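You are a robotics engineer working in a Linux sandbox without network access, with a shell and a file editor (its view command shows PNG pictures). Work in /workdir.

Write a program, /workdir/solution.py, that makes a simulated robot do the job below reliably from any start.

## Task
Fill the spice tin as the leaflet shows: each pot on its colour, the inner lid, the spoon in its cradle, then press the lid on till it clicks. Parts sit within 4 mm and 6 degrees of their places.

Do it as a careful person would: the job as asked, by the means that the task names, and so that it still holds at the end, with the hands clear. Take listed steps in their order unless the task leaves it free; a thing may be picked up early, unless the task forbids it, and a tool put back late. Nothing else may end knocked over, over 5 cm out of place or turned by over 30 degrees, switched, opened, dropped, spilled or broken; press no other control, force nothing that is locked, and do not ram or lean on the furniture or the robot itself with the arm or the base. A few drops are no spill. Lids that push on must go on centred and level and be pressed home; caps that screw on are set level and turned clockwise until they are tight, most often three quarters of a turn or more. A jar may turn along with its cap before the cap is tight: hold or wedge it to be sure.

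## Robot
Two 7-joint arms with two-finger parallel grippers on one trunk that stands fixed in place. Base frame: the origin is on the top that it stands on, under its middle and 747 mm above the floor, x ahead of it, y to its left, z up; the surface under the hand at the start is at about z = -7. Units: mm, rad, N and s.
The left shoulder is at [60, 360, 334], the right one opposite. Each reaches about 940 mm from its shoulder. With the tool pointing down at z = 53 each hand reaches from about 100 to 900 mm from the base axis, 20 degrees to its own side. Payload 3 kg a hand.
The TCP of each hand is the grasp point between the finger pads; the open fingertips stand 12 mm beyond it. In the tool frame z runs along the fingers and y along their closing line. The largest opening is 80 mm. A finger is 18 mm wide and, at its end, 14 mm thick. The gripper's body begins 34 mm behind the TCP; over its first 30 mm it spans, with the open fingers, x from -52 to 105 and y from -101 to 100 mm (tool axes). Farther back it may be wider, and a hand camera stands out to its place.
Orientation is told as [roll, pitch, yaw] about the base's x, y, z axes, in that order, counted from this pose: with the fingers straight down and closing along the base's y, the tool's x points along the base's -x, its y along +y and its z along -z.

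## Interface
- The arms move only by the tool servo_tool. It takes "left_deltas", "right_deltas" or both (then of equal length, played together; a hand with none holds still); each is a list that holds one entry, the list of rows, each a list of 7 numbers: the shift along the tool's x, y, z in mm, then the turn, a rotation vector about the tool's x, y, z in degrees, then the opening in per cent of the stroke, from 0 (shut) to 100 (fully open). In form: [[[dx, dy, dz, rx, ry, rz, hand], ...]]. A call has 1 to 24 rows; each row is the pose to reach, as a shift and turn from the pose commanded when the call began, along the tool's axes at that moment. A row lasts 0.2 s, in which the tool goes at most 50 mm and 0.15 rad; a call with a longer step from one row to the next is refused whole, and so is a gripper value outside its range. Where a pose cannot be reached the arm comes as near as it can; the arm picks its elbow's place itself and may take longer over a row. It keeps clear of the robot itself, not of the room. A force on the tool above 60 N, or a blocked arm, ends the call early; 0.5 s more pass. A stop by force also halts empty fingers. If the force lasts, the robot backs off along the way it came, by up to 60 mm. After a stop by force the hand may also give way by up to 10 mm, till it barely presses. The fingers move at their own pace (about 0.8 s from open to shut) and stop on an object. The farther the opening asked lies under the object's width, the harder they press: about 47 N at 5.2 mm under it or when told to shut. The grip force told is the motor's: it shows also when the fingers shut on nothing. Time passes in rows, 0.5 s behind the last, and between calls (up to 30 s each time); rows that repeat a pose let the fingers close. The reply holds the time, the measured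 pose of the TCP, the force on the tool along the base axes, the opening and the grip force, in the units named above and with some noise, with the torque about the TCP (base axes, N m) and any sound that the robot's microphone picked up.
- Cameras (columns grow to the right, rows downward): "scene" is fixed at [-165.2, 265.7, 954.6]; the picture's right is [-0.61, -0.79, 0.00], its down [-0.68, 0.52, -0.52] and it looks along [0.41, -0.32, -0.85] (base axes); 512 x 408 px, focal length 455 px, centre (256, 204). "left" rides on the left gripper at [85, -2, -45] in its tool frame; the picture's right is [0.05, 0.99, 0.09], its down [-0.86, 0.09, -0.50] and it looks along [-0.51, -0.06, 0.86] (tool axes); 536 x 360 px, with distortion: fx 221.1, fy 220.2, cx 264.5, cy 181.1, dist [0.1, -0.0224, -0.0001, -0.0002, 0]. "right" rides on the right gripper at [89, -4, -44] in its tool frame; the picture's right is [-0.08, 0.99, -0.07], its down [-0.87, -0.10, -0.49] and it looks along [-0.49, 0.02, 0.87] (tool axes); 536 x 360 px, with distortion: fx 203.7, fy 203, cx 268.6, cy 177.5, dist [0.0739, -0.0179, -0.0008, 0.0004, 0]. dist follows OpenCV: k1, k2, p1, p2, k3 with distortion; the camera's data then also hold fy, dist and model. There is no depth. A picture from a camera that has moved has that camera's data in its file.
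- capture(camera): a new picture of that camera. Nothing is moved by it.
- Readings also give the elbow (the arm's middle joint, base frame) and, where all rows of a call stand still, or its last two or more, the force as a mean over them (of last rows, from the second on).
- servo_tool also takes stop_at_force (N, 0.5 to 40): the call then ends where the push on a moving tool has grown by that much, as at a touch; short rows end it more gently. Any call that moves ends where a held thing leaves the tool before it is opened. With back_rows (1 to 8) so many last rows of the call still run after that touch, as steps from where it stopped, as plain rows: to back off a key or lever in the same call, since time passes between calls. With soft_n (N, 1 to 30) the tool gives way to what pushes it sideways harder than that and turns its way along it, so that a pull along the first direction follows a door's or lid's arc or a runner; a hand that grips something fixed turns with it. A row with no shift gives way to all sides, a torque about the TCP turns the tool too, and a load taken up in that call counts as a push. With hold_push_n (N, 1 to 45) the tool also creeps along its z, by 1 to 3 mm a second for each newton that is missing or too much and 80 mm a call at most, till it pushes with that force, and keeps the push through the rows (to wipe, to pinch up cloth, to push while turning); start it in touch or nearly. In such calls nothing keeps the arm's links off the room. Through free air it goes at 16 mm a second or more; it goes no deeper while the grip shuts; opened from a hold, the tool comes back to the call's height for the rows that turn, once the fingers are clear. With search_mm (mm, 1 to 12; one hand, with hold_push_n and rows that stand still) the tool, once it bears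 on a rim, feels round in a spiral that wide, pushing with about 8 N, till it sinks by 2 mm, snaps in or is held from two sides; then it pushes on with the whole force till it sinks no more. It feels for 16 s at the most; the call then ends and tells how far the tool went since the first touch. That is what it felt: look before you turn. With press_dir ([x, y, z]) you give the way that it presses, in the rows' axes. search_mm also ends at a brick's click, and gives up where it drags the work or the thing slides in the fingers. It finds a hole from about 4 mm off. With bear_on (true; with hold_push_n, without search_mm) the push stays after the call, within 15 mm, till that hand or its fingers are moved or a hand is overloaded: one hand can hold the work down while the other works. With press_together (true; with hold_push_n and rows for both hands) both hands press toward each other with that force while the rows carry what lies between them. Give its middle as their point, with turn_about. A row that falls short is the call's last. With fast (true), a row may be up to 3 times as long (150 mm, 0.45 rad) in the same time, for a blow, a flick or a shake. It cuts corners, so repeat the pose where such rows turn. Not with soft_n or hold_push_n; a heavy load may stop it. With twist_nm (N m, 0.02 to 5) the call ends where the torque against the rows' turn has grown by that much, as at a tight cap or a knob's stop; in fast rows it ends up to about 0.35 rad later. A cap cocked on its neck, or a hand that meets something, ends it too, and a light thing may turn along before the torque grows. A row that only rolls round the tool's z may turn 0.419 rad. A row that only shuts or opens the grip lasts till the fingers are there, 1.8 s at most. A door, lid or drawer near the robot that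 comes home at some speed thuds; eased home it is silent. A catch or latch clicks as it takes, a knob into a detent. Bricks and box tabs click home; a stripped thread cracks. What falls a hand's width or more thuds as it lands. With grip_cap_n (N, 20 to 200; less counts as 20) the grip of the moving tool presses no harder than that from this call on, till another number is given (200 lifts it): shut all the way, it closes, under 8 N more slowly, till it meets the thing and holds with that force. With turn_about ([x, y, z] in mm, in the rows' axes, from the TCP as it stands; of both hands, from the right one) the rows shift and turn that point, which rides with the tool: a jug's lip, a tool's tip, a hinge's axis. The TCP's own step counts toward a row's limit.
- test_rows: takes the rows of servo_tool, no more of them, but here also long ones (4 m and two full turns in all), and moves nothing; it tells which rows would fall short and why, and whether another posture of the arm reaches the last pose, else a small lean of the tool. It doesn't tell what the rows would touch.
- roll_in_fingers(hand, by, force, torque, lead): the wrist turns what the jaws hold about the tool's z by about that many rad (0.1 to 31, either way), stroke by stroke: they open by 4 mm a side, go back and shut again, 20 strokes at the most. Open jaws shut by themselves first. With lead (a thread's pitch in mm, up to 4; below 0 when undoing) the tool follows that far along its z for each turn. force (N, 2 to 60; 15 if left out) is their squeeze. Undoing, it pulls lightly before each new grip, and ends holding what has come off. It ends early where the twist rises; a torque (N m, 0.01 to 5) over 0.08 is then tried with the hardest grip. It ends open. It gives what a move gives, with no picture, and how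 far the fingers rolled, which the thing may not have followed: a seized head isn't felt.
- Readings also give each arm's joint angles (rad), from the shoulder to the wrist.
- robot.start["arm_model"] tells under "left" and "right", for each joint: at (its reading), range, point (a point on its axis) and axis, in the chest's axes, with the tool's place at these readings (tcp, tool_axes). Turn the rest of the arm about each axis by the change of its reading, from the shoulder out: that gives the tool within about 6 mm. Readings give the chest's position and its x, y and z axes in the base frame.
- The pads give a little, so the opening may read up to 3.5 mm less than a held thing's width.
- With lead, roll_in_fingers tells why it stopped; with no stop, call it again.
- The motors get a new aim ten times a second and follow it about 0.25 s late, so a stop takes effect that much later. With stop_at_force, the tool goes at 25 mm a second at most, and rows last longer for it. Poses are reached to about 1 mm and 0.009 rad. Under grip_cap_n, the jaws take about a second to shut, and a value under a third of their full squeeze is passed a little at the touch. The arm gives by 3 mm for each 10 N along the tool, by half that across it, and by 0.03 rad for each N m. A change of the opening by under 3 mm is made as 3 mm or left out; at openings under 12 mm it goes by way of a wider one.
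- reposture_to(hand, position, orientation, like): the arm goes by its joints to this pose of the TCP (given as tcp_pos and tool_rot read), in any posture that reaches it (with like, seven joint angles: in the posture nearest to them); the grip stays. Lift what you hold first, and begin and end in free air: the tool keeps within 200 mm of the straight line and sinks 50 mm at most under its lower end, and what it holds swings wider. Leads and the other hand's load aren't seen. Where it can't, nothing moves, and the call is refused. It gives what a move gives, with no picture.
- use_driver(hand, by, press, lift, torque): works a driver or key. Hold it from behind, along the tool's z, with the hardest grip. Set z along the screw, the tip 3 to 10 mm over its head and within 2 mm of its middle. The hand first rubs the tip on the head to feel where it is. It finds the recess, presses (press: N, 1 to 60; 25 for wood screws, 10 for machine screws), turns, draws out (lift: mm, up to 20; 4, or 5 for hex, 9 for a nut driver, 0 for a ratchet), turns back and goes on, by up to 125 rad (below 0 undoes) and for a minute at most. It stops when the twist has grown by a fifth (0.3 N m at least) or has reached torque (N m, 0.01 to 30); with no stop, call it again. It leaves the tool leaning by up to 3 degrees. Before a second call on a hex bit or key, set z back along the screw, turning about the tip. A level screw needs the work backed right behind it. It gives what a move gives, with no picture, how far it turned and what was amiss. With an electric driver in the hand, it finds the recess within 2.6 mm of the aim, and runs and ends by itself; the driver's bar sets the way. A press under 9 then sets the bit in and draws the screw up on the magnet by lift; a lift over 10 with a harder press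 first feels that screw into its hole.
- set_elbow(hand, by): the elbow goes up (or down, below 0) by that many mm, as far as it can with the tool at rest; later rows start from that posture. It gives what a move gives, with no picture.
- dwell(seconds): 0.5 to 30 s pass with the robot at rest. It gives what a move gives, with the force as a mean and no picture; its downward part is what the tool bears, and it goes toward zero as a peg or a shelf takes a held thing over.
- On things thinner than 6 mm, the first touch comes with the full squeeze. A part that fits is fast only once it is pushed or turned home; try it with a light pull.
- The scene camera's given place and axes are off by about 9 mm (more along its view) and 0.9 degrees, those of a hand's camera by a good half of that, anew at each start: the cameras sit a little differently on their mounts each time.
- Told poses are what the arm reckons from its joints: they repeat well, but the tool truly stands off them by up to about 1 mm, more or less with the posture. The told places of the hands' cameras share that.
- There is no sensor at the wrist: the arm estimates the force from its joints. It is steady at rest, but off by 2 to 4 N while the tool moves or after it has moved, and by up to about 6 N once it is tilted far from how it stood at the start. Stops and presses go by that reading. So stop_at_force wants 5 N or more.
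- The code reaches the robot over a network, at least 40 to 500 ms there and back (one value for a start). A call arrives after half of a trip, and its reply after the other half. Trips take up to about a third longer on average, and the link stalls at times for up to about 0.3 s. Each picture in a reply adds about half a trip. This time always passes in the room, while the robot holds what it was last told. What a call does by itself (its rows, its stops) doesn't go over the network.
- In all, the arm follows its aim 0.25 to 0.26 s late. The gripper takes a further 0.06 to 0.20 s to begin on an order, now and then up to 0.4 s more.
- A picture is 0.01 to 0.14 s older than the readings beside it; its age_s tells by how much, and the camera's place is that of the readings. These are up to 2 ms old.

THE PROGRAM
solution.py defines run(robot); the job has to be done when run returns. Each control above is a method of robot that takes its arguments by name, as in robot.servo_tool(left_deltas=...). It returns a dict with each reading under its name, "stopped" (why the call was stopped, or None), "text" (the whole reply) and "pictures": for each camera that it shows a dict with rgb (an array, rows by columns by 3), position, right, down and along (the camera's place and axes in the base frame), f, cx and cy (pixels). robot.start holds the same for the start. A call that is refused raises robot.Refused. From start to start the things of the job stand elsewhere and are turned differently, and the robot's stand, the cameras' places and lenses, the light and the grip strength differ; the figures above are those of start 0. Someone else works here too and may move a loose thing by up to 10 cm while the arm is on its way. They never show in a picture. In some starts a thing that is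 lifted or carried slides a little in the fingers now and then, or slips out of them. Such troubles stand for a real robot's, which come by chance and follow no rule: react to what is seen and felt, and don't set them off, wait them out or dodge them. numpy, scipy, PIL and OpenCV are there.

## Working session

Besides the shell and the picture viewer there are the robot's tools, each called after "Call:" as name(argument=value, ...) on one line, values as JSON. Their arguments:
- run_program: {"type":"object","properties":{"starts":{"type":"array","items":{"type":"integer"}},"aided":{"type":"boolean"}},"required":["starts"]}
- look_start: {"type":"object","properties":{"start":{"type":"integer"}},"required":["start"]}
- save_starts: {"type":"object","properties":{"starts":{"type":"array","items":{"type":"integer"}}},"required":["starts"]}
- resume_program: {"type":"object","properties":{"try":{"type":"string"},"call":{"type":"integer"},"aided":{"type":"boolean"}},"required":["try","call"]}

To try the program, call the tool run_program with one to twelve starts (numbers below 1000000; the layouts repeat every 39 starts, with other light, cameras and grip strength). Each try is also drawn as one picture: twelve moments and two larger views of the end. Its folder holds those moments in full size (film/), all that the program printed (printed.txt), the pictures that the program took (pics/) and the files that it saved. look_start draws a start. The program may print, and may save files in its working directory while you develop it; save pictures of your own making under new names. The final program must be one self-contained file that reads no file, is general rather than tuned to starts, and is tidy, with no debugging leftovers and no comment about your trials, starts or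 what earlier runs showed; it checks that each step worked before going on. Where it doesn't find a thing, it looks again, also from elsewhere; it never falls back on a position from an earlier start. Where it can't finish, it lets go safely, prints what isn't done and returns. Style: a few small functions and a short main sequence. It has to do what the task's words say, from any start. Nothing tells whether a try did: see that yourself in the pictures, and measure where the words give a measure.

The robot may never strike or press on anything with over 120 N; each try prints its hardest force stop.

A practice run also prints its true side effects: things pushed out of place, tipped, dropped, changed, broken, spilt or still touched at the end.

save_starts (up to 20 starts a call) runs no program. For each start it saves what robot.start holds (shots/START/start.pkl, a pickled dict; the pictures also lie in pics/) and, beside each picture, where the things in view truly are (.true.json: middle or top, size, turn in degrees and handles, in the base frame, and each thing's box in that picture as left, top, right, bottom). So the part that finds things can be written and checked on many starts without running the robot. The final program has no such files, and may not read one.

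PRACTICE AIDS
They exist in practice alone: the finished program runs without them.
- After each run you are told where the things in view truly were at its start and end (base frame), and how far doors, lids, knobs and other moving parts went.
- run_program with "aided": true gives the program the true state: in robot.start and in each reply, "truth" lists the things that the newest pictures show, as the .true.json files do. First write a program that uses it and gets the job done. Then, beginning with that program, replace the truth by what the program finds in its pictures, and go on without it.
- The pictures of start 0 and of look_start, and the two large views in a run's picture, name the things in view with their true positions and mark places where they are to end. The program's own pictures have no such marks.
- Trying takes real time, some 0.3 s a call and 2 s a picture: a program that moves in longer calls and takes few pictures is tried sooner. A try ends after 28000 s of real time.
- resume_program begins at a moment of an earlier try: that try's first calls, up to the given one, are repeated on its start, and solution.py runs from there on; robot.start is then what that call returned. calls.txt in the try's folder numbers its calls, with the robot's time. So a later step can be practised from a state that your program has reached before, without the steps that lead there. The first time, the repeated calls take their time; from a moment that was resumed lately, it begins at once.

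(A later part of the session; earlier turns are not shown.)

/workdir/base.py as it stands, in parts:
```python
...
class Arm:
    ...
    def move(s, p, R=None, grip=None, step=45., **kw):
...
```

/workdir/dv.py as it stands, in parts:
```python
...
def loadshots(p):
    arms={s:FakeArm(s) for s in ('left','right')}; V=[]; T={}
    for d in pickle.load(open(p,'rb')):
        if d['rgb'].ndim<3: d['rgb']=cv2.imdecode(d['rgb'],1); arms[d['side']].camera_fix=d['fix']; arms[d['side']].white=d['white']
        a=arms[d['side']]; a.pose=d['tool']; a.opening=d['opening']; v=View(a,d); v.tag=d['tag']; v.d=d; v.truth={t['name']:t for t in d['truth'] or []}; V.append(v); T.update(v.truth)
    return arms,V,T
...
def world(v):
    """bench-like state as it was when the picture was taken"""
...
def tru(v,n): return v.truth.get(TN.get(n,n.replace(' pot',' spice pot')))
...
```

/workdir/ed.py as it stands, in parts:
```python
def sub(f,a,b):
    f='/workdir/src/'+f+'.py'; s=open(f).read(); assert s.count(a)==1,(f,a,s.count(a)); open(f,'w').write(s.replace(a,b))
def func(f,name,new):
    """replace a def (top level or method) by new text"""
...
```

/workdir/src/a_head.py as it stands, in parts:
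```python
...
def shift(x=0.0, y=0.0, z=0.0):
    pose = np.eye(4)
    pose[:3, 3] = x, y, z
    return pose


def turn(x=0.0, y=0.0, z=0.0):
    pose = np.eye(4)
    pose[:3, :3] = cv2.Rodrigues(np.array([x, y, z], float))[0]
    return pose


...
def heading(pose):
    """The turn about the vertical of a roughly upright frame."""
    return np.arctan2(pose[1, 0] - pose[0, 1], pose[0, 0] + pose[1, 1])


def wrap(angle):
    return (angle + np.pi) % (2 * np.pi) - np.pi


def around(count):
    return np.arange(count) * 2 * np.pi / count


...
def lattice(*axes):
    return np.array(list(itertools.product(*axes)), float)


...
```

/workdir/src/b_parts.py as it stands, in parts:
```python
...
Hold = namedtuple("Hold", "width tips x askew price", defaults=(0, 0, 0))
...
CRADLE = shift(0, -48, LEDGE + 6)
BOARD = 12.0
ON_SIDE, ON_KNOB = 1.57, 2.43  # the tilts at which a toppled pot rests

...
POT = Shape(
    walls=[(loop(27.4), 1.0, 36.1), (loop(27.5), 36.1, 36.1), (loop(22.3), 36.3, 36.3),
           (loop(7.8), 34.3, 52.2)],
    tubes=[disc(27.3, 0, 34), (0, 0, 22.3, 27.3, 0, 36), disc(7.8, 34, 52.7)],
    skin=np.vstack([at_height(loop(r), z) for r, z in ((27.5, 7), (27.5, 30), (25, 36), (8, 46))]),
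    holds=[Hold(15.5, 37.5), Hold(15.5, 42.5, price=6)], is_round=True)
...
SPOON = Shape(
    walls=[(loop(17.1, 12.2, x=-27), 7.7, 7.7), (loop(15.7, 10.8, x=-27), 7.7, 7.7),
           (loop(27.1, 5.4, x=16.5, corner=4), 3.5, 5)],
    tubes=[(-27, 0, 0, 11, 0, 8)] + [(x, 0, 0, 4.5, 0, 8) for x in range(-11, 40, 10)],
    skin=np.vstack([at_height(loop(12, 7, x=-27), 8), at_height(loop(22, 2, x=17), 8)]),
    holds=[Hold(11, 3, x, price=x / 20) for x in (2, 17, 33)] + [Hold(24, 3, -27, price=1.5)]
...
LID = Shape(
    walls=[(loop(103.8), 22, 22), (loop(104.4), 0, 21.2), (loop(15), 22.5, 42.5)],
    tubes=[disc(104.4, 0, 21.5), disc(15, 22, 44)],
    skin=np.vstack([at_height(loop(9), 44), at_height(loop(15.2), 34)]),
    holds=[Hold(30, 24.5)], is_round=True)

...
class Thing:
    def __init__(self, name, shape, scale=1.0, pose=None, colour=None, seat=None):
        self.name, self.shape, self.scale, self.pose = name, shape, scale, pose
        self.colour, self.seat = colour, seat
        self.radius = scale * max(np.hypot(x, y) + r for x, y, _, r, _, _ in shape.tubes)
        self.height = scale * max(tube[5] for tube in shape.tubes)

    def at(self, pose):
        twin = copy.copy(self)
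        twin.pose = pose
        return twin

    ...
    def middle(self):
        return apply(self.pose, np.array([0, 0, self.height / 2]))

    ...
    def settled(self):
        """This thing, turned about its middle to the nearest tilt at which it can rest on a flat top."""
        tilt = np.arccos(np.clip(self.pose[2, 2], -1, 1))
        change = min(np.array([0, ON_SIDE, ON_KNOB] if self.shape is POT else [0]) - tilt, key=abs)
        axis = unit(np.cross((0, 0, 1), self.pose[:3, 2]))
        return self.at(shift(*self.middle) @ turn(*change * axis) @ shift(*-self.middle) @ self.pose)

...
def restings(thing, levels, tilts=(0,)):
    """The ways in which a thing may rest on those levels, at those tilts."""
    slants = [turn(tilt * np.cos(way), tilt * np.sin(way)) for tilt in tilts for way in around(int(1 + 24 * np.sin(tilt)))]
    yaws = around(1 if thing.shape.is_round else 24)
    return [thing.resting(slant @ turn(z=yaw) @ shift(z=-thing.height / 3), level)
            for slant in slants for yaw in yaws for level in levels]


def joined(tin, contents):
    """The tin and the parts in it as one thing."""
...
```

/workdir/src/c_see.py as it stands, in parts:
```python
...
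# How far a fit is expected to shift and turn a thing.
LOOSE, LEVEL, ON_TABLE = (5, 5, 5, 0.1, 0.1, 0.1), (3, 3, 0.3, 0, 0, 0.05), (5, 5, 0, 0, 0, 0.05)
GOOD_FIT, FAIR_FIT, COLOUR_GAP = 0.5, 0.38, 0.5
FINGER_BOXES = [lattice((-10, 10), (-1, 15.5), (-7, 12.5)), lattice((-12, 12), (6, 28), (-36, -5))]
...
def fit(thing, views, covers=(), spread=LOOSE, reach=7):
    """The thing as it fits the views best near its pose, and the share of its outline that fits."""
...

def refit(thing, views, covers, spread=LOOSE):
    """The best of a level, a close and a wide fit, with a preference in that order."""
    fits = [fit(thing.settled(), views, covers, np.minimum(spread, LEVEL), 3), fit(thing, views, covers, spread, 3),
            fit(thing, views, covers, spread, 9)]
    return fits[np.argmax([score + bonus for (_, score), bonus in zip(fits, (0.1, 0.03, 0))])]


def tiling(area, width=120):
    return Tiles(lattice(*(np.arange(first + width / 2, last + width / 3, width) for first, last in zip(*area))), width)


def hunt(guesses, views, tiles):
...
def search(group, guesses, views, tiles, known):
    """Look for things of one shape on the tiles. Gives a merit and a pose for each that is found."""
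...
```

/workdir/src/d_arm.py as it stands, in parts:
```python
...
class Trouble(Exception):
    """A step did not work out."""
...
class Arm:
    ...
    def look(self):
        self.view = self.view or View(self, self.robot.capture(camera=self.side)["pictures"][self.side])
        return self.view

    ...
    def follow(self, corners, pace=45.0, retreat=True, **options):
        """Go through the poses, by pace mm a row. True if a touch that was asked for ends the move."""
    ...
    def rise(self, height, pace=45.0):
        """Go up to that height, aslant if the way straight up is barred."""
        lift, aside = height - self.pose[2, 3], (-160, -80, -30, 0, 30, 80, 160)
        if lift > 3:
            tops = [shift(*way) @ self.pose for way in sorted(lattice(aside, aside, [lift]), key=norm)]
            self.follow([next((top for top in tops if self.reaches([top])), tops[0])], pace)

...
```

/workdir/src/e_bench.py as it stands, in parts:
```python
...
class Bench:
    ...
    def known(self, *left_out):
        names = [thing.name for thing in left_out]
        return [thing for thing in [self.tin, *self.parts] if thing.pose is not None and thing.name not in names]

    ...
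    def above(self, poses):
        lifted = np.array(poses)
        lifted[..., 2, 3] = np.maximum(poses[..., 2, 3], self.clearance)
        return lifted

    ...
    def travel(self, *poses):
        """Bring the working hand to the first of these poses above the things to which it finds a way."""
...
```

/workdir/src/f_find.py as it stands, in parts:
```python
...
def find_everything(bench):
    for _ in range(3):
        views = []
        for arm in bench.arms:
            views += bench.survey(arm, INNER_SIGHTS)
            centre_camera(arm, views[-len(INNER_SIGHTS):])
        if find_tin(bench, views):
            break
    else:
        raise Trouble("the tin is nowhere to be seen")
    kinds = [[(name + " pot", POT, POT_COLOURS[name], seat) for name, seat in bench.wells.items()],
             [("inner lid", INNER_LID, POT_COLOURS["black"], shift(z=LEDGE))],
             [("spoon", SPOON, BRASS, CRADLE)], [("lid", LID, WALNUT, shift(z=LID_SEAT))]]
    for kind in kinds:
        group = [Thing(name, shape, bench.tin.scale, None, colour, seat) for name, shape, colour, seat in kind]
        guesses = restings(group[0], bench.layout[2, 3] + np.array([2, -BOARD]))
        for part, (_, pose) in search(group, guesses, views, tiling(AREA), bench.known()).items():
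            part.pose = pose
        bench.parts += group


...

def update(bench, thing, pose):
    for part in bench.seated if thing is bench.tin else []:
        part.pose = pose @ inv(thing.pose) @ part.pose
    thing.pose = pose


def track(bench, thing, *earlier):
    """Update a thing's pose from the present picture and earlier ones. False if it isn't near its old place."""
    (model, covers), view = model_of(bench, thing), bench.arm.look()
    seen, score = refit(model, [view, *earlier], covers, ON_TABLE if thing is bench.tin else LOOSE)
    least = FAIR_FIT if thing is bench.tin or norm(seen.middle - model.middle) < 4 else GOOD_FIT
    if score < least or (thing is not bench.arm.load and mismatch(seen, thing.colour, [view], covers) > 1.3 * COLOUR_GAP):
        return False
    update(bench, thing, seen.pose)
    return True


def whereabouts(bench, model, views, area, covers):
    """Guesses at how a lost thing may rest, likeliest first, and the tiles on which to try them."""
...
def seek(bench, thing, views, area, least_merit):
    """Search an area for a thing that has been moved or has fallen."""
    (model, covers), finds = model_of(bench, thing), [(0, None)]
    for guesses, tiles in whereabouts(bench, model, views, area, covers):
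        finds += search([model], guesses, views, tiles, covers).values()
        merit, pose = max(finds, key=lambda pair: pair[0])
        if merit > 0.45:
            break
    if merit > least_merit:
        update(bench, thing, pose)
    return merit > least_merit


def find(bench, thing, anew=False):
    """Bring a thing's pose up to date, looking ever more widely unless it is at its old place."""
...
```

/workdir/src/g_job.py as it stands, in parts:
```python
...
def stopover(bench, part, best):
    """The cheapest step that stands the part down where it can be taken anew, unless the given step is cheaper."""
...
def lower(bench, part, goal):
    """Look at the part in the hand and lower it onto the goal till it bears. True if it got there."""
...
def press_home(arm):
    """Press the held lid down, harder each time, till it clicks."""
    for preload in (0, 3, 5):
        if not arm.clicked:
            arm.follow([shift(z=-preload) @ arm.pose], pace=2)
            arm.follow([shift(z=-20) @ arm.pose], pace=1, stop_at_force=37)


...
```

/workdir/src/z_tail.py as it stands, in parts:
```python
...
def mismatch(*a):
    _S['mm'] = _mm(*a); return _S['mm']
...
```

```bash
cd /workdir && cat src/g_job.py src/z_tail.py; cat mk.sh ed.py lg.py
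```

```text
# ---------------------------------------------------------------- the job

Step = namedtuple("Step", "cost part arm stop")
NO_STEP = Step(np.inf, None, None, None)
AWKWARD, VERY_AWKWARD = 32, 75


def cheapest(*steps):
    return min(steps, key=lambda step: step.cost)


def easiest(bench, part, stop=None):
    """The cheapest step that brings the part to its goal. An arm with little room is spared."""
    return cheapest(*(
        Step(bench.best_move(arm, part, stop).cost + 4 * (arm is not bench.arm) + 9 * (bench.room(arm) < 480),
             part, arm, stop) for arm in bench.arms))


def free_places(bench, part):
    """Poses beside the tin in which the part could be stood."""
    spots = [bench.layout @ shift(x, y) for x, y in lattice(range(-240, 321, 80), (-60, 20, 100))]
    return [spot @ turn(z=yaw) for spot in spots for yaw in around(1 if part.shape.is_round else 4)
            if all(norm((other.middle - spot[:3, 3])[:2]) > other.radius + part.radius + 15 for other in bench.known())]


def landings(part):
    """How a part may be left on a free place, and a cost for each way.

    A toppled pot is left aslant, so that it falls onto its foot, or else lying handy for a new grip.
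    """
    if not part.is_toppled:
        return [(np.eye(4), 0)]
    slants = [(turn(z=way) @ turn(x=0.65), 0) for way in around(6)] + [(turn(x=np.pi / 2), 40)]
    return [(part.resting(slant @ shift(z=-part.height / 3), 1).pose, cost) for slant, cost in slants]


def stopover(bench, part, best):
    """The cheapest step that stands the part down where it can be taken anew, unless the given step is cheaper."""
    for place in free_places(bench, part):
        onward = easiest(bench, part.at(place)).cost + 5
        for landing, extra in landings(part):
            if onward + extra + 12 < best.cost:
                step = easiest(bench, part, place @ landing)
                best = cheapest(best, step._replace(cost=step.cost + onward + extra))
    return best


def next_step(bench, part):
    """Bring the part to its seat, or to a stopover, or else first move a neighbour out of the way."""
    step = NO_STEP if bench.is_covered() or part.is_toppled else easiest(bench, part)
    if step.cost > AWKWARD:
        step = stopover(bench, part, step)
    for other in bench.known(part, bench.tin, *bench.seated) if step.cost > VERY_AWKWARD else []:
        if other.distance(part.middle) < 80 and (aside := stopover(bench, other, NO_STEP)).cost < VERY_AWKWARD:
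            return aside
    if step.cost == np.inf:
        raise Trouble(f"the {part.name} is out of reach")
    return step


def pick_up(bench, part, stop):
    """Take the part and lift it. Returns the tool pose that would leave it at its goal."""
    arm, move = bench.arm, bench.plan(part, stop)
    bench.travel(bench.above(move.take))
    if not track(bench, part):
        raise Trouble(f"the {part.name} has moved")
    from_above, move = arm.look(), bench.plan(part, stop)
    hold = inv(part.pose) @ move.take
    bench.travel(bench.above(move.take))
    if arm.follow([move.take @ shift(z=-32)], stop_at_force=12) or not track(bench, part, from_above):
        raise Trouble(f"the way to the {part.name} has changed")
    take = part.pose @ hold
    arm.follow([take @ shift(z=-24), take], pace=4, stop_at_force=9)
    is_on_board = arm.pose[2, 3] < bench.layout[2, 3] + 15
    if norm((take - arm.pose)[:3, 3]) < 5 or is_on_board:
        arm.grip(0)
    if not 0.6 * move.width < arm.opening < move.width + 5:
        arm.dead_ends.append(take)
        raise Trouble(f"the fingers missed the {part.name}")
    arm.load, part.pose, bench.taken_at = part, arm.pose @ inv(move.leave) @ bench.goal(part, stop), arm.pose
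    arm.follow([shift(z=12) @ arm.pose], pace=8)
    arm.rise(bench.clearance, pace=20)
    return move.leave


def lower(bench, part, goal):
    """Look at the part in the hand and lower it onto the goal till it bears. True if it got there."""
    arm, as_taken = bench.arm, part.pose
    track(bench, part)
    slack = 5 + max(0, (part.pose - as_taken)[2, 3])
    if part.shape.is_round:
        goal = goal @ turn(z=heading(inv(goal) @ part.pose))
    leave = goal @ inv(part.pose) @ arm.pose
    off_wall = shift(*(bench.tin.pose - goal)[:2, 3] * 0.035) @ leave
    bears = arm.follow([shift(z=-6) @ bench.above(off_wall), shift(z=22) @ off_wall, shift(z=17) @ leave], stop_at_force=10)
    for top, bottom in ((16, 8), (7, -4)):
        bears = bears or arm.follow([shift(z=top) @ leave, shift(z=bottom) @ leave], pace=2, stop_at_force=7)
    return arm.pose[2, 3] - leave[2, 3] < slack


def press_home(arm):
    """Press the held lid down, harder each time, till it clicks."""
    for preload in (0, 3, 5):
        if not arm.clicked:
            arm.follow([shift(z=-preload) @ arm.pose], pace=2)
            arm.follow([shift(z=-20) @ arm.pose], pace=1, stop_at_force=37)


def set_down(bench, part, leave, stop):
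    """Carry the held part to its goal and set it down there."""
    arm = bench.arm
    bench.travel(bench.above(leave))
    for _ in range(3):
        if stop is None and part.radius < 60 and not track(bench, bench.tin):
            before = bench.tin.pose
            find(bench, bench.tin)
            leave = bench.tin.pose @ inv(before) @ leave
            bench.travel(bench.above(leave))
        if lower(bench, part, bench.goal(part, stop)):
            break
        arm.rise(bench.clearance, pace=15)
    else:
        raise Trouble(f"the {part.name} doesn't go in")
    if part.shape is LID and stop is None:
        press_home(arm)
    part.pose[2, 3] = bench.goal(part, stop)[2, 3]


def let_go(bench):
    """Open the fingers a little and rise. Returns a picture taken on the way."""
    arm = bench.arm
    arm.load = None
    if arm.width == 0:
        arm.grip(max(arm.opening, 11) + 9)
    arm.follow([arm.pose @ shift(z=-8), arm.pose @ shift(z=-25)])
    close_by = arm.look()
    arm.rise(bench.clearance, pace=25)
    return close_by


def back_off(bench):
    """After a mishap: set down what the hand still holds, if possible where it was taken, and rise."""
    arm = bench.arm
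    if arm.load:
        arm.grip(0)
    if arm.load and arm.opening > 4 and not is_closed(bench):
        with suppress(Trouble):
            arm.rise(bench.clearance, pace=15)
            bench.travel(bench.above(bench.taken_at))
        with suppress(Trouble):
            arm.follow([shift(z=(bench.taken_at - arm.pose)[2, 3]) @ arm.pose], stop_at_force=9)
    let_go(bench)


def is_closed(bench):
    return bench.is_covered() and any(arm.clicked for arm in bench.arms)


def is_seated(bench, part):
    if part.shape is LID:
        return is_closed(bench)
    distance, angle = part.offset(bench.goal(part))
    return distance < (2.7 if part.shape is SPOON else 3.3) and angle < (7 if part.shape is POT else 5)


def move_part(bench, step):
    _, part, arm, stop = step
    bench.use(arm)
    if stop is None and part.radius > 60:
        bench.look_at(bench.tin.middle)
        find(bench, bench.tin)
        bench.use(arm)
    set_down(bench, part, pick_up(bench, part, stop), stop)
    close_by = let_go(bench)
    is_sure = part.pose[2, 2] > 0.95 and track(bench, part, close_by)
    if not is_sure or (stop is None and not is_seated(bench, part)):
        find(bench, part, anew=True)
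    if stop is None and not bench.is_covered() and not track(bench, bench.tin, close_by):
        find(bench, bench.tin)


def put_in(bench, part, unsure):
    """Get one part onto its seat, starting afresh after each mishap."""
    reason = "it doesn't sit right"
    for _ in range(10):
        try:
            if unsure:
                back_off(bench)
                find(bench, part, anew=True)
                if not bench.is_covered():
                    find(bench, bench.tin)
            if not is_seated(bench, part):
                move_part(bench, next_step(bench, part))
            if is_seated(bench, part):
                return bench.seated.append(part)
            unsure = False
        except Trouble as trouble:
            unsure, reason = True, trouble
    raise Trouble(f"the {part.name} is not in place ({reason})")


def put_in_layer(bench, layer):
    """Put the parts in one by one, then see from several sides that all are in place."""
    for part in layer:
        put_in(bench, part, unsure=part.pose is None)
    views = [bench.look_at(bench.tin.middle, bench.arm.sign * slant, 230, 0.1) for slant in (-1.2, -0.3, 0.6)]
    for part in layer:
        bench.seated.remove(part)
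        put_in(bench, part, unsure=not (track(bench, part, *views[:-1]) and is_seated(bench, part)))


def run(robot):
    bench = Bench(robot)
    try:
        find_everything(bench)
        *pots, inner_lid, spoon, lid = bench.parts
        for layer in (pots, [inner_lid, spoon], [lid]):
            put_in_layer(bench, layer)
        print("Done: the tin is filled and its lid has clicked home.")
    except (Trouble, robot.Refused) as trouble:
        left = ", ".join(part.name for part in bench.parts if part not in bench.seated)
        print(f"Stopped: {trouble}. Not put in: {left or 'all parts'}.")
        with suppress(Trouble, robot.Refused):
            back_off(bench)
    with suppress(Trouble, robot.Refused):
        bench.arm.rise(HIGH)


# ======== development log
import pickle as _pk, time as _tm, traceback as _tb
np.set_printoptions(precision=1, suppress=True, linewidth=200)
_LOG = open('log.txt', 'w'); _S = dict(clock=0, truth={}, shots=[], bench=None)
def _log(*a): print('%6.1f' % _S['clock'], *a, file=_LOG, flush=True)
def _desc(t): return '%s c%s yaw%.1f tilt%.1f' % (t.name, t.middle, np.degrees(heading(t.pose)), np.degrees(np.arccos(min(1, t.pose[2, 2])))) if t.pose is not None else t.name + ' MISSING'
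def _true(t):
    n = {'tin': 'steel spice tin', 'lid': 'spice tin lid', 'inner lid': 'flat inner lid', 'spoon': 'brass spice spoon'}.get(t.name, t.name.replace(' pot', ' spice pot'))
    x = _S['truth'].get(n)
    if not x: return ''
    if t.pose is None: return 'TRUE %s tilt %s' % (x['centre'], x['tilt'])
    return 'ERR %s%s ttilt %s' % (t.middle - x['centre'], '' if t.shape.is_round else ' dyaw %.1f' % np.degrees(wrap(heading(t.pose) - np.radians(x['yaw']))), x['tilt'])
def _extra(r): return ' | '.join(l for l in r['text'].split('\n') if not l.startswith(('left_', 'right_', 'chest', 'left joints', 'right joints', 'clock')))[:230].replace('the force on the tool changed by as much as was asked; the commanded pose now lies on the row\'s line, as far along as the tool got', 'TOUCH')
class _Spy:
    def __init__(s, r): s.r = r; s.start = r.start; s.Refused = r.Refused
    def __getattr__(s, name):
        def call(**k):
            try: r = getattr(s.r, name)(**k)
            except s.Refused as e: _log('   REFUSED', name, e); raise
            _S['clock'] = r.get('clock', _S['clock'])
            side = k.get('hand') or k.get('camera') or ('left' if 'left_deltas' in k else 'right')
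            if name == 'capture':
                _S['truth'].update({t['name']: t for t in r.get('truth') or []})
                b = _S['bench']; a = [a for a in b.arms if a.side == side][0]
                d = dict(r['pictures'][side], side=side, tool=a.pose, opening=a.opening, truth=r.get('truth'), tag=_S['clock'], fix=a.camera_fix, white=a.white,
                         things={t.name: t.pose for t in [b.tin] + b.parts if t}, scale=b.tin and b.tin.scale, seated=[t.name for t in b.seated], layout=b.layout)
                d['rgb'] = cv2.imencode('.png', d['rgb'])[1]; _S['shots'].append(d)
            elif name == 'test_rows':
                if 'short' in r['text']: _log('     test', r['text'][:200])
            else:
                _log('    ', name[:5], side[0], np.array(r[side + '_tcp_pos']), 'rot', np.degrees(r[side + '_tool_rot']).round(), 'F', np.array(r[side + '_force']), 'w', r[side + '_opening'], 'q', np.array(r[side + '_joint angles']), _extra(r))
            return r
        return call
def _wrap(name, before=None, after=None):
    f = globals()[name]
    def g(*a, **k):
        if before: _log(before(*a, **k))
        t0 = _tm.process_time(); r = f(*a, **k)
        if after: _log(after(r, *a, **k), '(%.1fs)' % (_tm.process_time() - t0))
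        return r
    globals()[name] = g
_fit = refit
def refit(*a, **k):
    r = _fit(*a, **k); _S['score'] = r[1]; _S['mm'] = -1; return r
_mm = mismatch
def mismatch(*a):
    _S['mm'] = _mm(*a); return _S['mm']
_wrap('track', after=lambda r, b, t, *a, **k: '  track%s #%d %s sc%.2f mm%.2f %s %s' % (' held' * (t is b.arm.load), len(_S['shots']) - 1, 'ok' if r else 'LOST', _S['score'], _S['mm'], _desc(t), _true(t)))
_wrap('seek', after=lambda r, b, t, *a: '  SEEK #%d %s %s %s' % (len(_S['shots']) - 1, r, _desc(t), _true(t)))
_wrap('measure_tin', after=lambda r, *a: '  measure s%.3f sc%.2f %s %s' % (r[0].scale, r[1], _desc(r[0]), _true(r[0])))
_wrap('find_everything', after=lambda r, b: 'FOUND\n' + '\n'.join('         found %s %s' % (_desc(t), _true(t)) for t in [b.tin] + b.parts))
_wrap('put_in', before=lambda b, p, unsure: ('PUT ' if unsure or p.offset(b.goal(p))[0] > 3.3 else 'ok ') + p.name)
_wrap('next_step', after=lambda r, b, p: '  move %s' % r.arm.side + ('' if r.stop is None else ' STOPOVER %s %s c%.0f' % (r.part.name[:3], r.stop[:3, 3], r.cost)))
_wrap('lower', after=lambda r, b, p, g, *a: '  lower %s dz %.1f' % ('ok' if r else 'JAM', p.pose[2, 3] - g[2, 3]))
_wrap('is_seated', after=lambda r, b, p: '  seated? %s %s' % (r, np.array(p.offset(b.goal(p)))))
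def _tinit(s, m): Exception.__init__(s, m); _log('TROUBLE', m)
Trouble.__init__ = _tinit
_binit = Bench.__init__
def _bi(s, r): _binit(s, r); _S['bench'] = s
Bench.__init__ = _bi
_run = run
def run(robot):
    try: _run(_Spy(robot))
    except Exception: _log(_tb.format_exc()); print(_tb.format_exc()[-600:])
    _log('END cpu', _tm.process_time()); _pk.dump(_S['shots'], open('shots.pkl', 'wb'))
#!/bin/bash
cd /workdir; cat src/[a-h]_*.py > solution.py; [ "$1" = dev ] && cat src/z_tail.py >> solution.py; [ -n "$2" ] && cat $2 >> solution.py; python3 -m py_compile solution.py; wc -l solution.py
def sub(f,a,b):
    f='/workdir/src/'+f+'.py'; s=open(f).read(); assert s.count(a)==1,(f,a,s.count(a)); open(f,'w').write(s.replace(a,b))
def func(f,name,new):
    """replace a def (top level or method) by new text"""
    import re
    f='/workdir/src/'+f+'.py'; L=open(f).read().split('\n')
    i=[k for k,l in enumerate(L) if re.match(r'\s*def '+name+r'\(',l)]; assert len(i)==1,(name,i); i=i[0]
    ind=len(L[i])-len(L[i].lstrip()); j=i+1
    while j<len(L) and (not L[j].strip() or len(L[j])-len(L[j].lstrip())>ind): j+=1
    while not L[j-1].strip(): j-=1
    if not new:
        while j<len(L) and not L[j].strip(): j+=1
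    L[i:j]=new.strip('\n').split('\n') if new else []; open(f,'w').write('\n'.join(L))
#!/usr/bin/env python3
"""compact summary of dev logs"""
import sys,re,glob,numpy as np
for d in sorted(sum((glob.glob(f'/workdir/runs/{a}*') for a in sys.argv[1:]),[])):
    print('==',d.split('/')[-1]); line=''; errs=[]; tests=0
    for l in open(d+'/log.txt'):
        w=l.split()
        if not w: continue
        if 'PUT' in l: print(line,end='\n' if len(line)>40 else ' | '); line='%s %s:'%(w[0][:-2],w[2][:3]); continue
        m=re.search(r'ERR \[([^]]*)\]',l); e=np.abs(np.array(m.group(1).split(),float)).max() if m else 0
        if ' test ' in l: tests+=1; continue
        if tests and w[1] not in('servo',): line+=' t%d'%tests; tests=0
        if ' measure ' in l: line+=' %s/%s'%(w[2],w[3])
        elif w[0]=='found':
            if e>2.5 or 'MISSING' in l: line+=' ['+' '.join(w[1:])+']'
        elif ' track' in l:
            m=re.search(r'track( held)? #(\d+) (\w+) sc(\S+) mm(\S+) (\w+)',l); h,n,ok,sc,mm,nm=m.groups()
            tl=re.search(r' tilt(\S+).*ttilt (\d+)',l); dt=abs(float(tl.group(1))-float(tl.group(2))) if tl else 0
            if ok=='LOST' and (sc=='0.00' or e>15): line+=' -'
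            elif ok=='LOST' or e>2 or float(sc)<.55 or float(mm)>.42 or dt>3: line+=' {#%s %s%s %s sc%s mm%s e%.1f dt%.0f}'%(n,nm,h or '',ok,sc,mm,e,dt)
        elif 'SEEK' in l: line+=' <SEEK %s %s %s e%.0f tilt%s>'%(w[2],w[3][0],w[4],e,'/'.join(re.findall(r'tilt ?(\d+)',l)))
        elif len(w)>1 and w[1]=='move': line+=' '+(w[2][0].upper() if 'STOP' not in l else ' '.join(w[2:-1]))
        elif ' lower' in l: line+=' %s%s'%('dz' if w[2]=='ok' else 'JAM',w[4])
        elif 'seated?' in l:
            v=np.array(re.search(r'\[([^]]*)\]',l).group(1).split(),float)
            x=' %s%.1f/%.1f'%('=' if w[2]=='True' else 'NOT',*v)
            if v[0]<30 and (v[0]>1.7 or v[1]>2) and not line.endswith(x): line+=x
        elif 'TROUBLE' in l and 'held thing left' in l: pass
        elif 'TROUBLE' in l or 'REFUSED' in l: line+=' !!'+' '.join(w[:1]+w[2:]).replace('the ','')[:110]+'!!'
        elif 'held thing left' in l: line+=' SLIP'
        elif len(w)>1 and w[1]=='repos': line+=' ~'
        elif 'heard' in l: line+=' ('+re.search(r'heard: [^|]*',l).group(0).strip()+')'
        elif 'END' in l: line+=' END '+w[0]+' cpu '+w[3][:4]
        elif len(w)>1 and w[1] not in('servo','FOUND','ok'): line+='\n'+l.rstrip()
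    print(line)
```

```bash
cd /workdir && cat tmp/h2.py; echo ------; cat tmp/h4.py; echo ------; cat tmp/h6.py; echo -----; cat dv.py; cat tmp/par.sh
```

```text
import sys; sys.path.insert(0,'/workdir')
from dv import *
V=[]
for k,d in enumerate(pickle.load(open('tmp/held.pkl','rb'))):
    d['rgb']=cv2.imdecode(d['rgb'],1); a=FakeArm(d['side']); a.camera_fix=d['fix']; a.white=d['white']; a.pose=d['tool']; a.opening=d['opening']
    v=View(a,d); v.d=d; v.truth={t['name']:t for t in d['truth']}
    b=world(v); p=b.T[d['held']]; t=tru(v,d['held'])
    if t['tilt']<20 and (p.shape is not POT or k%3==0 or norm(t['centre']-p.middle)>2.2): V.append(v)
def combo(*specs):
    def f(p,v,cov):
        r=[fit(p,[v],cov,sp,re_) for sp,re_,bo in specs]; return r[np.argmax([x[1]+s[2] for x,s in zip(r,specs)])]
    return f
def H(h,z=4,r=0,y=.02): return (h,h,z,r,r,y)
variants=eval(sys.argv[2])
for k,(name,fn) in enumerate(variants.items()):
    if k%2!=int(sys.argv[1]): continue
    E={}
    for v in V:
        b=world(v); p=b.T[v.d['held']]; t=tru(v,p.name); r,s=fn(p,v,b.known(p)); e=r.middle-t['centre']
        E.setdefault(p.name[-5:] if p.shape is not POT else 'pot',[]).append([norm(e[:2]),abs(e[2]),s,abs(np.degrees(np.arccos(min(1,r.pose[2,2])))-t['tilt'])])
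    print(name)
    for n,e in E.items():
        e=np.array(e); print('   %-6s n%d xy mean %.2f top %s | z mean %.2f top %s | sc %.2f low %s | tilt err %.1f max %.1f'%(n,len(e),e[:,0].mean(),np.sort(e[:,0])[-4:].round(1),e[:,1].mean(),np.sort(e[:,1])[-3:].round(1),e[:,2].mean(),np.sort(e[:,2])[:3],e[:,3].mean(),e[:,3].max()))
------
import sys; sys.path.insert(0,'/workdir')
from dv import *
C=[]
for n,run,i,*ds in pickle.load(open('tmp/pre.pkl','rb')):
    vs=[]
    for d in ds:
        d['rgb']=cv2.imdecode(d['rgb'],1); a=FakeArm(d['side']); a.camera_fix=d['fix']; a.white=d['white']; a.pose=d['tool']; a.opening=d['opening']
        v=View(a,d); v.d=d; v.truth={t['name']:t for t in d['truth']}; vs.append(v)
    C.append((n,run,i,vs))
def snap(b,p):
    if p.pose[2,2]<0.9995: return p
    L=b.layout[2,3]+np.array([-BOARD,0,p.seat[2,3]*p.scale]+[7*p.scale]*(p.shape is SPOON))-p.pose[2,3]; d=min(L,key=abs)
    return p.at(shift(z=d*(abs(d)<3.5))@p.pose)
for k,(sn,sz) in enumerate(eval(sys.argv[2])):
    if k%2!=int(sys.argv[1]): continue
    E={}
    for n,run,i,(v0,v1) in C:
        b=world(v0); p=b.T[n]; t=tru(v1,n); cov=b.known(p); sp=(5,5,sz,.1,.1,.1)
        if sn: p=snap(b,p)
        p,s=refit(p,[v0],cov,sp); r,s=refit(p,[v1,v0],cov,sp); e=r.middle-t['centre']
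        E.setdefault((p.name[-5:] if p.shape is not POT else 'pot')+'T'*(t['tilt']>2),[]).append([norm(e[:2]),abs(e[2]),s,abs(np.degrees(np.arccos(min(1,r.pose[2,2])))-t['tilt']),e[2]])
    print(sn,sz)
    for n,e in sorted(E.items()):
        e=np.array(e); print('   %-6s n%d xy mean %.2f top %s | z bias %.1f mean %.2f top %s | sc %.2f low %s | tilt err %.1f max %.1f'%(n,len(e),e[:,0].mean(),np.sort(e[:,0])[-4:].round(1),e[:,4].mean(),e[:,1].mean(),np.sort(e[:,1])[-3:].round(1),e[:,2].mean(),np.sort(e[:,2])[:3],e[:,3].mean(),e[:,3].max()))
------
import sys; sys.path.insert(0,'/workdir')
from dv import *
V=[]
for d in pickle.load(open('tmp/tin.pkl','rb')):
    d['rgb']=cv2.imdecode(d['rgb'],1); a=FakeArm(d['side']); a.camera_fix=d['fix']; a.white=d['white']; a.pose=d['tool']; a.opening=d['opening']
    v=View(a,d); v.d=d; v.truth={t['name']:t for t in d['truth']}; V.append(v)
W={'joined':None,'rim':TIN.walls,'rim+wall':TIN.walls+[(loop(99.8),1,RIM)],'outer':TIN.walls[:1],'inner lid':0}
for k,(name,multi) in enumerate([('joined',0),('rim',0),('rim',1),('rim+wall',0),('outer',0),('inner lid',0)]):
    if k%2!=int(sys.argv[1]): continue
    rng=np.random.default_rng(0); E=[]
    for v in V:
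        b=world(v); t=tru(v,'tin'); m,cov=model_of(b,b.tin)
        if W[name]: m.shape=m.shape._replace(walls=W[name])
        if name=='inner lid': m=b.T[name]; cov=b.known(m); t=tru(v,name)
        m=m.at(shift(*(t['centre']-m.middle)[:2]+rng.normal(0,1.2,2))@m.pose)
        if multi: r,s=max((fit(m.at(shift(*o)@m.pose),[v],cov,ON_TABLE,3) for o in ((0,0),(3,0),(-3,0),(0,3),(0,-3))),key=lambda p:p[1])
        else: r,s=refit(m,[v],cov,ON_TABLE)
        E.append([norm((r.middle-t['centre'])[:2]),s])
    E=np.array(E); print(name,multi,'xy mean %.2f'%E[:,0].mean(),np.sort(E[:,0])[-6:],'sc %.2f'%E[:,1].mean(),np.sort(E[:,1])[:6])
-----
"""offline helpers built on the real source"""
import pickle,time,glob,json,sys,os
for f in sorted(glob.glob('/workdir/src/[a-h]_*.py')): exec(compile(open(f).read(),f,'exec'))
np.set_printoptions(precision=2,suppress=True,linewidth=200)
class FakeArm:
    def __init__(s,side): s.side=side; s.camera_fix=np.eye(4); s.white=np.full(3,170.)
def loadshots(p):
    arms={s:FakeArm(s) for s in ('left','right')}; V=[]; T={}
    for d in pickle.load(open(p,'rb')):
        if d['rgb'].ndim<3: d['rgb']=cv2.imdecode(d['rgb'],1); arms[d['side']].camera_fix=d['fix']; arms[d['side']].white=d['white']
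        a=arms[d['side']]; a.pose=d['tool']; a.opening=d['opening']; v=View(a,d); v.tag=d['tag']; v.d=d; v.truth={t['name']:t for t in d['truth'] or []}; V.append(v); T.update(v.truth)
    return arms,V,T
def draw(v,things,k=2,covers=()):
    img=cv2.resize(np.uint8(v.rgb[...,::-1]),None,fx=k,fy=k,interpolation=cv2.INTER_CUBIC)
    for t in things:
        P=apply(t.frame,silhouette(t.shape,apply(inv(t.frame),v.pose[:3,3]))[0]); P=P[visible(v,P,[t,*covers])]
        for u in (v.pixels(apply(inv(v.pose),P))+.5)*k-.5: cv2.circle(img,(int(u[0]*16),int(u[1]*16)),12,(0,255,0),-1,cv2.LINE_AA,4)
    return img
def desc(t): return '%s c%s foot%.1f yaw%.1f tilt%.1f'%(t.name[:8],apply(t.pose,np.array([0,0,t.height/2])).round(1),t.pose[2,3],np.degrees(heading(t.pose)),np.degrees(np.arccos(min(1,t.pose[2,2]))))
SH={'tin':TIN,'inner lid':INNER_LID,'spoon':SPOON,'lid':LID}
TN={'tin':'steel spice tin','lid':'spice tin lid','inner lid':'flat inner lid','spoon':'brass spice spoon'}
def world(v):
    """bench-like state as it was when the picture was taken"""
    d=v.d; v.arm.camera_fix=d['fix']; v.arm.white=d['white']
    b=Bench.__new__(Bench); W=dict(zip('purple orange yellow red green black blue'.split(),WELLS))
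    col={'tin':None,'inner lid':POT_COLOURS['black'],'spoon':BRASS,'lid':WALNUT}; st={'tin':None,'inner lid':shift(z=LEDGE),'spoon':CRADLE,'lid':shift(z=LID_SEAT)}
    for c in W: col[c+' pot']=POT_COLOURS[c]; st[c+' pot']=shift(*W[c],FLOOR)
    b.T={n:Thing(n,SH.get(n,POT),d['scale'],p,col[n],st[n]) for n,p in d['things'].items()}
    b.tin=b.T['tin']; b.parts=[t for n,t in b.T.items() if n!='tin']; b.seated=[b.T[n] for n in d['seated']]; b.layout=d['layout']
    b.arm=v.arm; v.arm.look=lambda:v; v.arm.load=None; b.dead_ends=[]
    return b
def tru(v,n): return v.truth.get(TN.get(n,n.replace(' pot',' spice pot')))
def crop(v,t,covers,size=360,marks=True):
    u=v.pixels(apply(inv(v.pose),t.corners)); c=(u.min(0)+u.max(0))/2; h=(u.max(0)-u.min(0)).max()*.62; k=size/(2*h)
    img=cv2.warpAffine(np.uint8(np.clip(v.rgb[...,::-1]/255,0,1)**.7*255),np.array([[k,0,-k*(c[0]-h)],[0,k,-k*(c[1]-h)]]),(size,size),flags=cv2.INTER_CUBIC)
    P=apply(t.frame,silhouette(t.shape,apply(inv(t.frame),v.pose[:3,3]))[0]); P=P[visible(v,P,[t,*covers])]
    for p in (v.pixels(apply(inv(v.pose),P))-c+h)*k if marks else []: cv2.circle(img,(int(p[0]*16),int(p[1]*16)),16,(0,255,0),-1,cv2.LINE_AA,4)
    return img
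def sheet(tiles,n,f='/workdir/tmp/a.png'):
    tiles=list(tiles)
    while len(tiles)%n: tiles.append(0*tiles[0])
    cv2.imwrite(f,np.vstack([np.hstack(tiles[k:k+n]) for k in range(0,len(tiles),n)]))
#!/bin/bash
cd /workdir; export OMP_NUM_THREADS=1; f=$1; shift
python3 $f 0 "$@" > tmp/o0.txt 2>&1 & python3 $f 1 "$@" > tmp/o1.txt 2>&1; wait; cat tmp/o0.txt tmp/o1.txt
```

```bash
cd /workdir && diff -rq src src_bak27; cat > tmp/e30.py <<'EOF'
from ed import *
sub('b_parts','holds=[Hold(30, 24.5)]','holds=[Hold(30, 26.5)]')
sub('b_parts','yaws = around(1 if thing.shape.is_round else 24)','yaws = around(1 if thing.shape.is_round else 24 if any(tilts) else 48)')
sub('b_parts','BOARD = 12.0\n','BOARD, SPOON_REST = 12.0, 7.0\n')
sub('c_see','''LOOSE, LEVEL, ON_TABLE = (5, 5, 5, 0.1, 0.1, 0.1), (3, 3, 0.3, 0, 0, 0.05), (5, 5, 0, 0, 0, 0.05)
''','''LOOSE, AT_REST, LEVEL = (5, 5, 5, 0.1, 0.1, 0.1), (5, 5, 0.3, 0.1, 0.1, 0.1), (3, 3, 0.3, 0, 0, 0.05)
ON_TABLE, IN_HAND = (5, 5, 0, 0, 0, 0.05), (0.5, 0.5, 4, 0.01, 0.01, 0.02)
''')
func('c_see','refit','''
def refit(thing, views, covers, spread=LOOSE):
    """The best of several fits, with a bonus for close ones and for a level one."""
    trials = [(thing, spread, 3, 0.03), (thing, spread, 9, 0)]
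    if spread is not IN_HAND:
        trials.append((thing.settled(), np.minimum(spread, LEVEL), 3, 0.1))
    if spread is ON_TABLE:
        trials += [(thing.at(thing.pose @ shift(x, y)), spread, 3, 0.08) for x, y in lattice((-2, 2), (-2, 2))]
    fits = [(*fit(start, views, covers, *limits), bonus) for start, *limits, bonus in trials]
    return max(fits, key=lambda one: one[1] + one[2])[:2]
''')
func('f_find','model_of','''
def model_of(bench, thing, contents):
    """What to match to the pictures for this thing (the tin with those contents), and what may hide it."""
    if thing is bench.tin:
        return joined(thing, contents), bench.known(thing, *contents)
    return thing, bench.known(thing)
''')
func('f_find','update','''
def update(bench, thing, pose):
    """Note a new pose. The tin takes its contents along; a level part stands at one of a few heights."""
    if thing is bench.tin:
        for part in bench.seated:
            part.pose = pose @ inv(thing.pose) @ part.pose
    elif thing is not bench.arm.load and pose[2, 2] > 0.9995:
        levels = [-BOARD, 0, thing.scale * thing.seat[2, 3], thing.scale * SPOON_REST * (thing.shape is SPOON)]
        change = min(bench.layout[2, 3] - pose[2, 3] + np.array(levels), key=abs)
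        pose = shift(z=change * (abs(change) < 3)) @ pose
    thing.pose = pose
''')
func('f_find','track','''
def track(bench, thing, *earlier):
    """Update a thing's pose from the present picture and earlier ones. False if it isn't near its old place."""
    view, is_tin, is_held = bench.arm.look(), thing is bench.tin, thing is bench.arm.load
    model, covers = model_of(bench, thing, [part for part in bench.seated if part.shape is POT])
    seen, score = refit(model, [view, *earlier], covers, ON_TABLE if is_tin else IN_HAND if is_held else AT_REST)
    least = FAIR_FIT if is_tin or norm(seen.middle - model.middle) < 4 else GOOD_FIT
    if score < least or not (is_held or mismatch(seen, thing.colour, [view], covers) < 1.3 * COLOUR_GAP):
        return False
    update(bench, thing, seen.pose)
    return True
''')
sub('f_find','(model, covers), finds = model_of(bench, thing), [(0, None)]','(model, covers), finds = model_of(bench, thing, bench.seated), [(0, None)]')
sub('f_find','''            part.pose = pose
        bench.parts += group''','''            update(bench, part, pose)
        bench.parts += group''')
sub('g_job','''    arm.load, part.pose, bench.taken_at = part, arm.pose @ inv(move.leave) @ bench.goal(part, stop), arm.pose
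''','''    short = shift(*(inv(arm.pose) @ take)[:3, 3] * (1, 0, 1))
    arm.load, part.pose, bench.taken_at = part, arm.pose @ short @ inv(move.leave) @ bench.goal(part, stop), arm.pose
''')
func('g_job','set_down','''
def set_down(bench, part, leave, stop):
    """Carry the held part to its goal and set it down there. Only a small part leaves the goal in sight."""
    arm, hold = bench.arm, inv(bench.goal(part, stop)) @ leave
    in_sight = [] if stop is not None or part.is_wide else dict.fromkeys([bench.tin, bench.base(part)])
    bench.travel(bench.above(leave))
    for _ in range(3):
        for base in in_sight:
            if not track(bench, base):
                find(bench, base)
                bench.travel(bench.above(bench.goal(part) @ hold))
        if lower(bench, part, bench.goal(part, stop)):
            break
        arm.rise(bench.clearance, pace=15)
    else:
        raise Trouble(f"the {part.name} doesn't go in")
    if part.shape is LID and stop is None:
        press_home(arm)
    if part.shape is SPOON:  # the fingertips bear on the cradle's rim
        arm.follow([shift(z=1.5) @ arm.pose])
    part.pose[2, 3] = bench.goal(part, stop)[2, 3]
''')
sub('g_job','if stop is None and part.radius > 60:','if stop is None and part.is_wide:')
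sub('b_parts','''        self.height = scale * max(tube[5] for tube in shape.tubes)
''','''        self.height = scale * max(tube[5] for tube in shape.tubes)
        self.is_wide = self.radius > 60
''')
func('e_bench','goal','''
    def base(self, part):
        """The thing that has the part's seat: the inner lid for the spoon, else the tin."""
        return self.parts[-3] if part.shape is SPOON else self.tin

    def goal(self, part, stop=None):
        """Where the part is to go: to its seat, unless there is a stopover."""
        base = self.base(part)
        seat = shift(*base.middle[:2], self.tin.pose[2, 3]) @ turn(z=heading(base.pose))
        return seat @ shift(*base.scale * part.seat[:3, 3]) if stop is None else stop
''')
EOF
PYTHONPATH=. python3 tmp/e30.py && ./mk.sh dev && ls runs | tail -12 && grep -n "track" runs/027_start38/log.txt | tail -22 | cut -c1-200
```

```text
1332 solution.py
025_start14
026_start14
027_start1
027_start14
027_start16
027_start21
027_start22
027_start27
027_start32
027_start35
027_start36
027_start38
438: 630.7   track #101 ok sc0.51 mm0.25 tin c[299.7 -81.3  43.1] yaw-93.9 tilt0.0 ERR [-1.3  0.7  0.1] dyaw 1.1 ttilt 0 (0.4s)
443: 642.8   track #104 ok sc0.72 mm0.22 inner lid c[299.4 -80.5  75.1] yaw-93.8 tilt0.0 ERR [ 0.4  0.5 -0.9] dyaw 0.2 ttilt 0 (0.2s)
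448: 642.8   track #104 ok sc0.67 mm0.04 spoon c[250.5 -74.5  77.2] yaw-94.1 tilt0.0 ERR [ 0.5 -0.5  0.2] dyaw -0.1 ttilt 0 (0.1s)
456: 654.9   track #108 ok sc0.67 mm0.25 tin c[300.1 -81.6  43.1] yaw-93.4 tilt0.0 ERR [-0.9  0.4  0.1] dyaw 1.6 ttilt 0 (0.2s)
460: 661.9   track #109 ok sc0.68 mm0.15 spoon c[250.5 -74.9  78.1] yaw-94.5 tilt0.0 ERR [ 0.5 -0.9  1.1] dyaw -0.5 ttilt 0 (0.1s)
463: 665.8   track #110 ok sc0.69 mm0.23 spoon c[250.4 -75.   78. ] yaw-94.5 tilt0.0 ERR [ 0.4 -1.   1. ] dyaw -0.5 ttilt 0 (0.1s)
469: 674.3   track #111 ok sc0.53 mm0.25 tin c[300.2 -81.4  43.1] yaw-94.4 tilt0.0 ERR [-0.8  0.6  0.1] dyaw 0.6 ttilt 0 (0.2s)
470: 674.3   track held #111 ok sc0.54 mm-1.00 spoon c[251.4 -79.9 139.8] yaw-93.5 tilt0.0 ERR [ 0.4 -2.9  1.8] dyaw -0.5 ttilt 0 (0.0s)
478: 683.9   track #113 ok sc0.68 mm0.10 spoon c[250.4 -73.6  77. ] yaw-94.7 tilt0.0 ERR [ 0.4 -0.6 -0. ] dyaw -0.7 ttilt 0 (0.1s)
485: 698.9   track #116 ok sc0.56 mm0.25 tin c[300.2 -81.3  43.1] yaw-94.0 tilt0.0 ERR [-0.8  0.7  0.1] dyaw 1.0 ttilt 0 (0.5s)
490: 707.9   track #117 ok sc0.66 mm0.11 spoon c[250.3 -74.7  78.3] yaw-94.8 tilt0.0 ERR [ 0.3 -1.7  1.3] dyaw -0.8 ttilt 0 (0.1s)
493: 711.7   track #118 ok sc0.68 mm0.20 spoon c[250.5 -74.7  78.2] yaw-94.7 tilt0.0 ERR [ 0.5 -1.7  1.2] dyaw -0.7 ttilt 0 (0.1s)
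499: 720.6   track #119 ok sc0.59 mm0.25 tin c[300.5 -81.1  43.1] yaw-94.3 tilt0.0 ERR [-0.5  0.9  0.1] dyaw 0.7 ttilt 0 (0.2s)
500: 720.6   track held #119 ok sc0.59 mm-1.00 spoon c[251.6 -79.  139.2] yaw-93.9 tilt0.9 ERR [ 0.6 -3.   2.2] dyaw 0.1 ttilt 0 (0.0s)
508: 730.2   track #121 ok sc0.64 mm0.09 spoon c[249.9 -73.2  77.1] yaw-94.9 tilt0.0 ERR [-0.1 -0.2  0.1] dyaw -0.9 ttilt 0 (0.1s)
514: 739.8   track #124 ok sc0.48 mm0.25 tin c[299.8 -81.1  43.1] yaw-95.3 tilt0.0 ERR [-1.2  0.9  0.1] dyaw -0.3 ttilt 0 (0.5s)
520: 747.0   track #125 ok sc0.60 mm0.25 tin c[300.6 -81.7  43.1] yaw-94.7 tilt0.0 ERR [-0.4  0.3  0.1] dyaw 0.3 ttilt 0 (0.2s)
522: 752.1   track #126 ok sc0.73 mm0.22 lid c[ 229.7 -555.7   25.6] yaw-1.7 tilt0.0 ERR [ 0.7 -0.7 -2.4] ttilt 0 (0.1s)
525: 758.0   track #127 ok sc0.70 mm0.25 lid c[ 229.5 -555.4   26.3] yaw-1.8 tilt0.0 ERR [ 0.5 -0.4 -1.7] ttilt 0 (0.1s)
532: 771.6   track held #128 ok sc0.77 mm-1.00 lid c[301.  -82.4 134. ] yaw-94.3 tilt0.0 ERR [-0.  -0.4 -2. ] ttilt 0 (0.1s)
546: 792.8   track #130 ok sc0.75 mm0.23 lid c[301.2 -81.4  92. ] yaw-94.1 tilt0.0 ERR [ 0.2 -0.4 -1. ] ttilt 0 (0.2s)
552: 803.7   track #133 ok sc0.80 mm0.19 lid c[300.8 -81.4  92.1] yaw-93.9 tilt0.0 ERR [-0.2 -0.4 -0.9] ttilt 0 (0.2s)
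```

```bash
cd /workdir && grep -c "def base" src/e_bench.py && cat > tmp/h7.py <<'EOF'
import sys; sys.path.insert(0,'/workdir')
from dv import *
import re as _re
E={}
for k,run in enumerate(sorted(glob.glob('runs/027_*'))):
    if k%2!=int(sys.argv[1]): continue
    arms,V,T=loadshots(run+'/shots.pkl')
    for l in open(run+'/log.txt'):
        m=_re.search(r'track #(\d+) ok sc(\S+) mm\S+ tin .*ERR \[([^]]*)\]',l)
        if not m: continue
        v=V[int(m[1])]; b=world(v); t=tru(v,'tin')
        if not t or norm(t['centre']-b.tin.middle)>6: continue
        old=norm(np.array(m[3].split(),float)[:2]); t0=time.process_time(); ok=track(b,b.tin); dt=time.process_time()-t0
        key='lid' if 'inner lid' in v.d['seated'] else 'pots'
        E.setdefault(key,[]).append([old,norm((b.tin.middle-t['centre'])[:2]),ok,dt,abs(np.degrees(wrap(heading(b.tin.pose)-np.radians(t['yaw']))))])
        if key=='lid':
            p=b.T['inner lid']; t=tru(v,'inner lid'); old=norm((p.middle-t['centre'])[:2]); ok=track(b,p)
            E.setdefault('inner',[]).append([old,norm((p.middle-t['centre'])[:2]),ok,0,abs(np.degrees(wrap(heading(p.pose)-np.radians(t['yaw']))))])
for k,e in E.items():
    e=np.array(e); print(k,len(e),'old %.2f'%e[:,0].mean(),np.sort(e[:,0])[-4:],'new %.2f'%e[:,1].mean(),np.sort(e[:,1])[-4:],'ok',e[:,2].mean(),'t %.2f'%e[:,3].mean(),'yaw',np.sort(e[:,4])[-3:])
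EOF
tmp/par.sh tmp/h7.py
```

```text
1
pots 84 old 0.64 [1.43 1.43 1.44 2.11] new 0.65 [1.35 1.43 1.45 2.09] ok 1.0 t 0.34 yaw [0.56 0.58 0.59]
lid 19 old 0.62 [1.   1.17 1.17 1.32] new 0.59 [0.95 1.04 1.21 1.38] ok 1.0 t 0.41 yaw [2.02 2.27 2.34]
inner 19 old 1.07 [1.45 1.6  2.03 2.13] new 0.65 [1.08 1.1  1.24 1.31] ok 1.0 t 0.00 yaw [0.79 0.84 0.87]
pots 87 old 0.67 [1.2  1.24 1.26 1.32] new 0.67 [1.16 1.17 1.17 1.22] ok 1.0 t 0.33 yaw [0.73 0.73 0.79]
lid 29 old 0.96 [1.48 1.5  3.95 4.18] new 0.60 [0.94 1.09 1.12 1.44] ok 1.0 t 0.41 yaw [2.57 2.7  3.55]
inner 29 old 1.46 [2.74 2.75 2.99 3.16] new 0.68 [1.29 1.42 1.58 1.7 ] ok 1.0 t 0.00 yaw [0.69 0.77 0.85]
```

```bash
cd /workdir && sed -i 's/t0=time.process_time(); ok=track(b,b.tin)/y0=heading(b.tin.pose); t0=time.process_time(); ok=track(b,b.tin)/; s/abs(np.degrees(wrap(heading(b.tin.pose)-np.radians(t\[.yaw.\]))))/abs(np.degrees(wrap(heading(b.tin.pose)-y0)))/; s/if not t or norm/if "inner lid" not in v.d["seated"] or not t or norm/' tmp/h7.py && tmp/par.sh tmp/h7.py
```

```text
lid 19 old 0.62 [1.   1.17 1.17 1.32] new 0.59 [0.95 1.04 1.21 1.38] ok 1.0 t 0.43 yaw [0.06 0.1  0.12]
inner 19 old 1.07 [1.45 1.6  2.03 2.13] new 0.65 [1.08 1.1  1.24 1.31] ok 1.0 t 0.00 yaw [0.79 0.84 0.87]
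lid 29 old 0.96 [1.48 1.5  3.95 4.18] new 0.60 [0.94 1.09 1.12 1.44] ok 1.0 t 0.43 yaw [0.12 0.12 0.15]
inner 29 old 1.46 [2.74 2.75 2.99 3.16] new 0.68 [1.29 1.42 1.58 1.7 ] ok 1.0 t 0.00 yaw [0.69 0.77 0.85]
```

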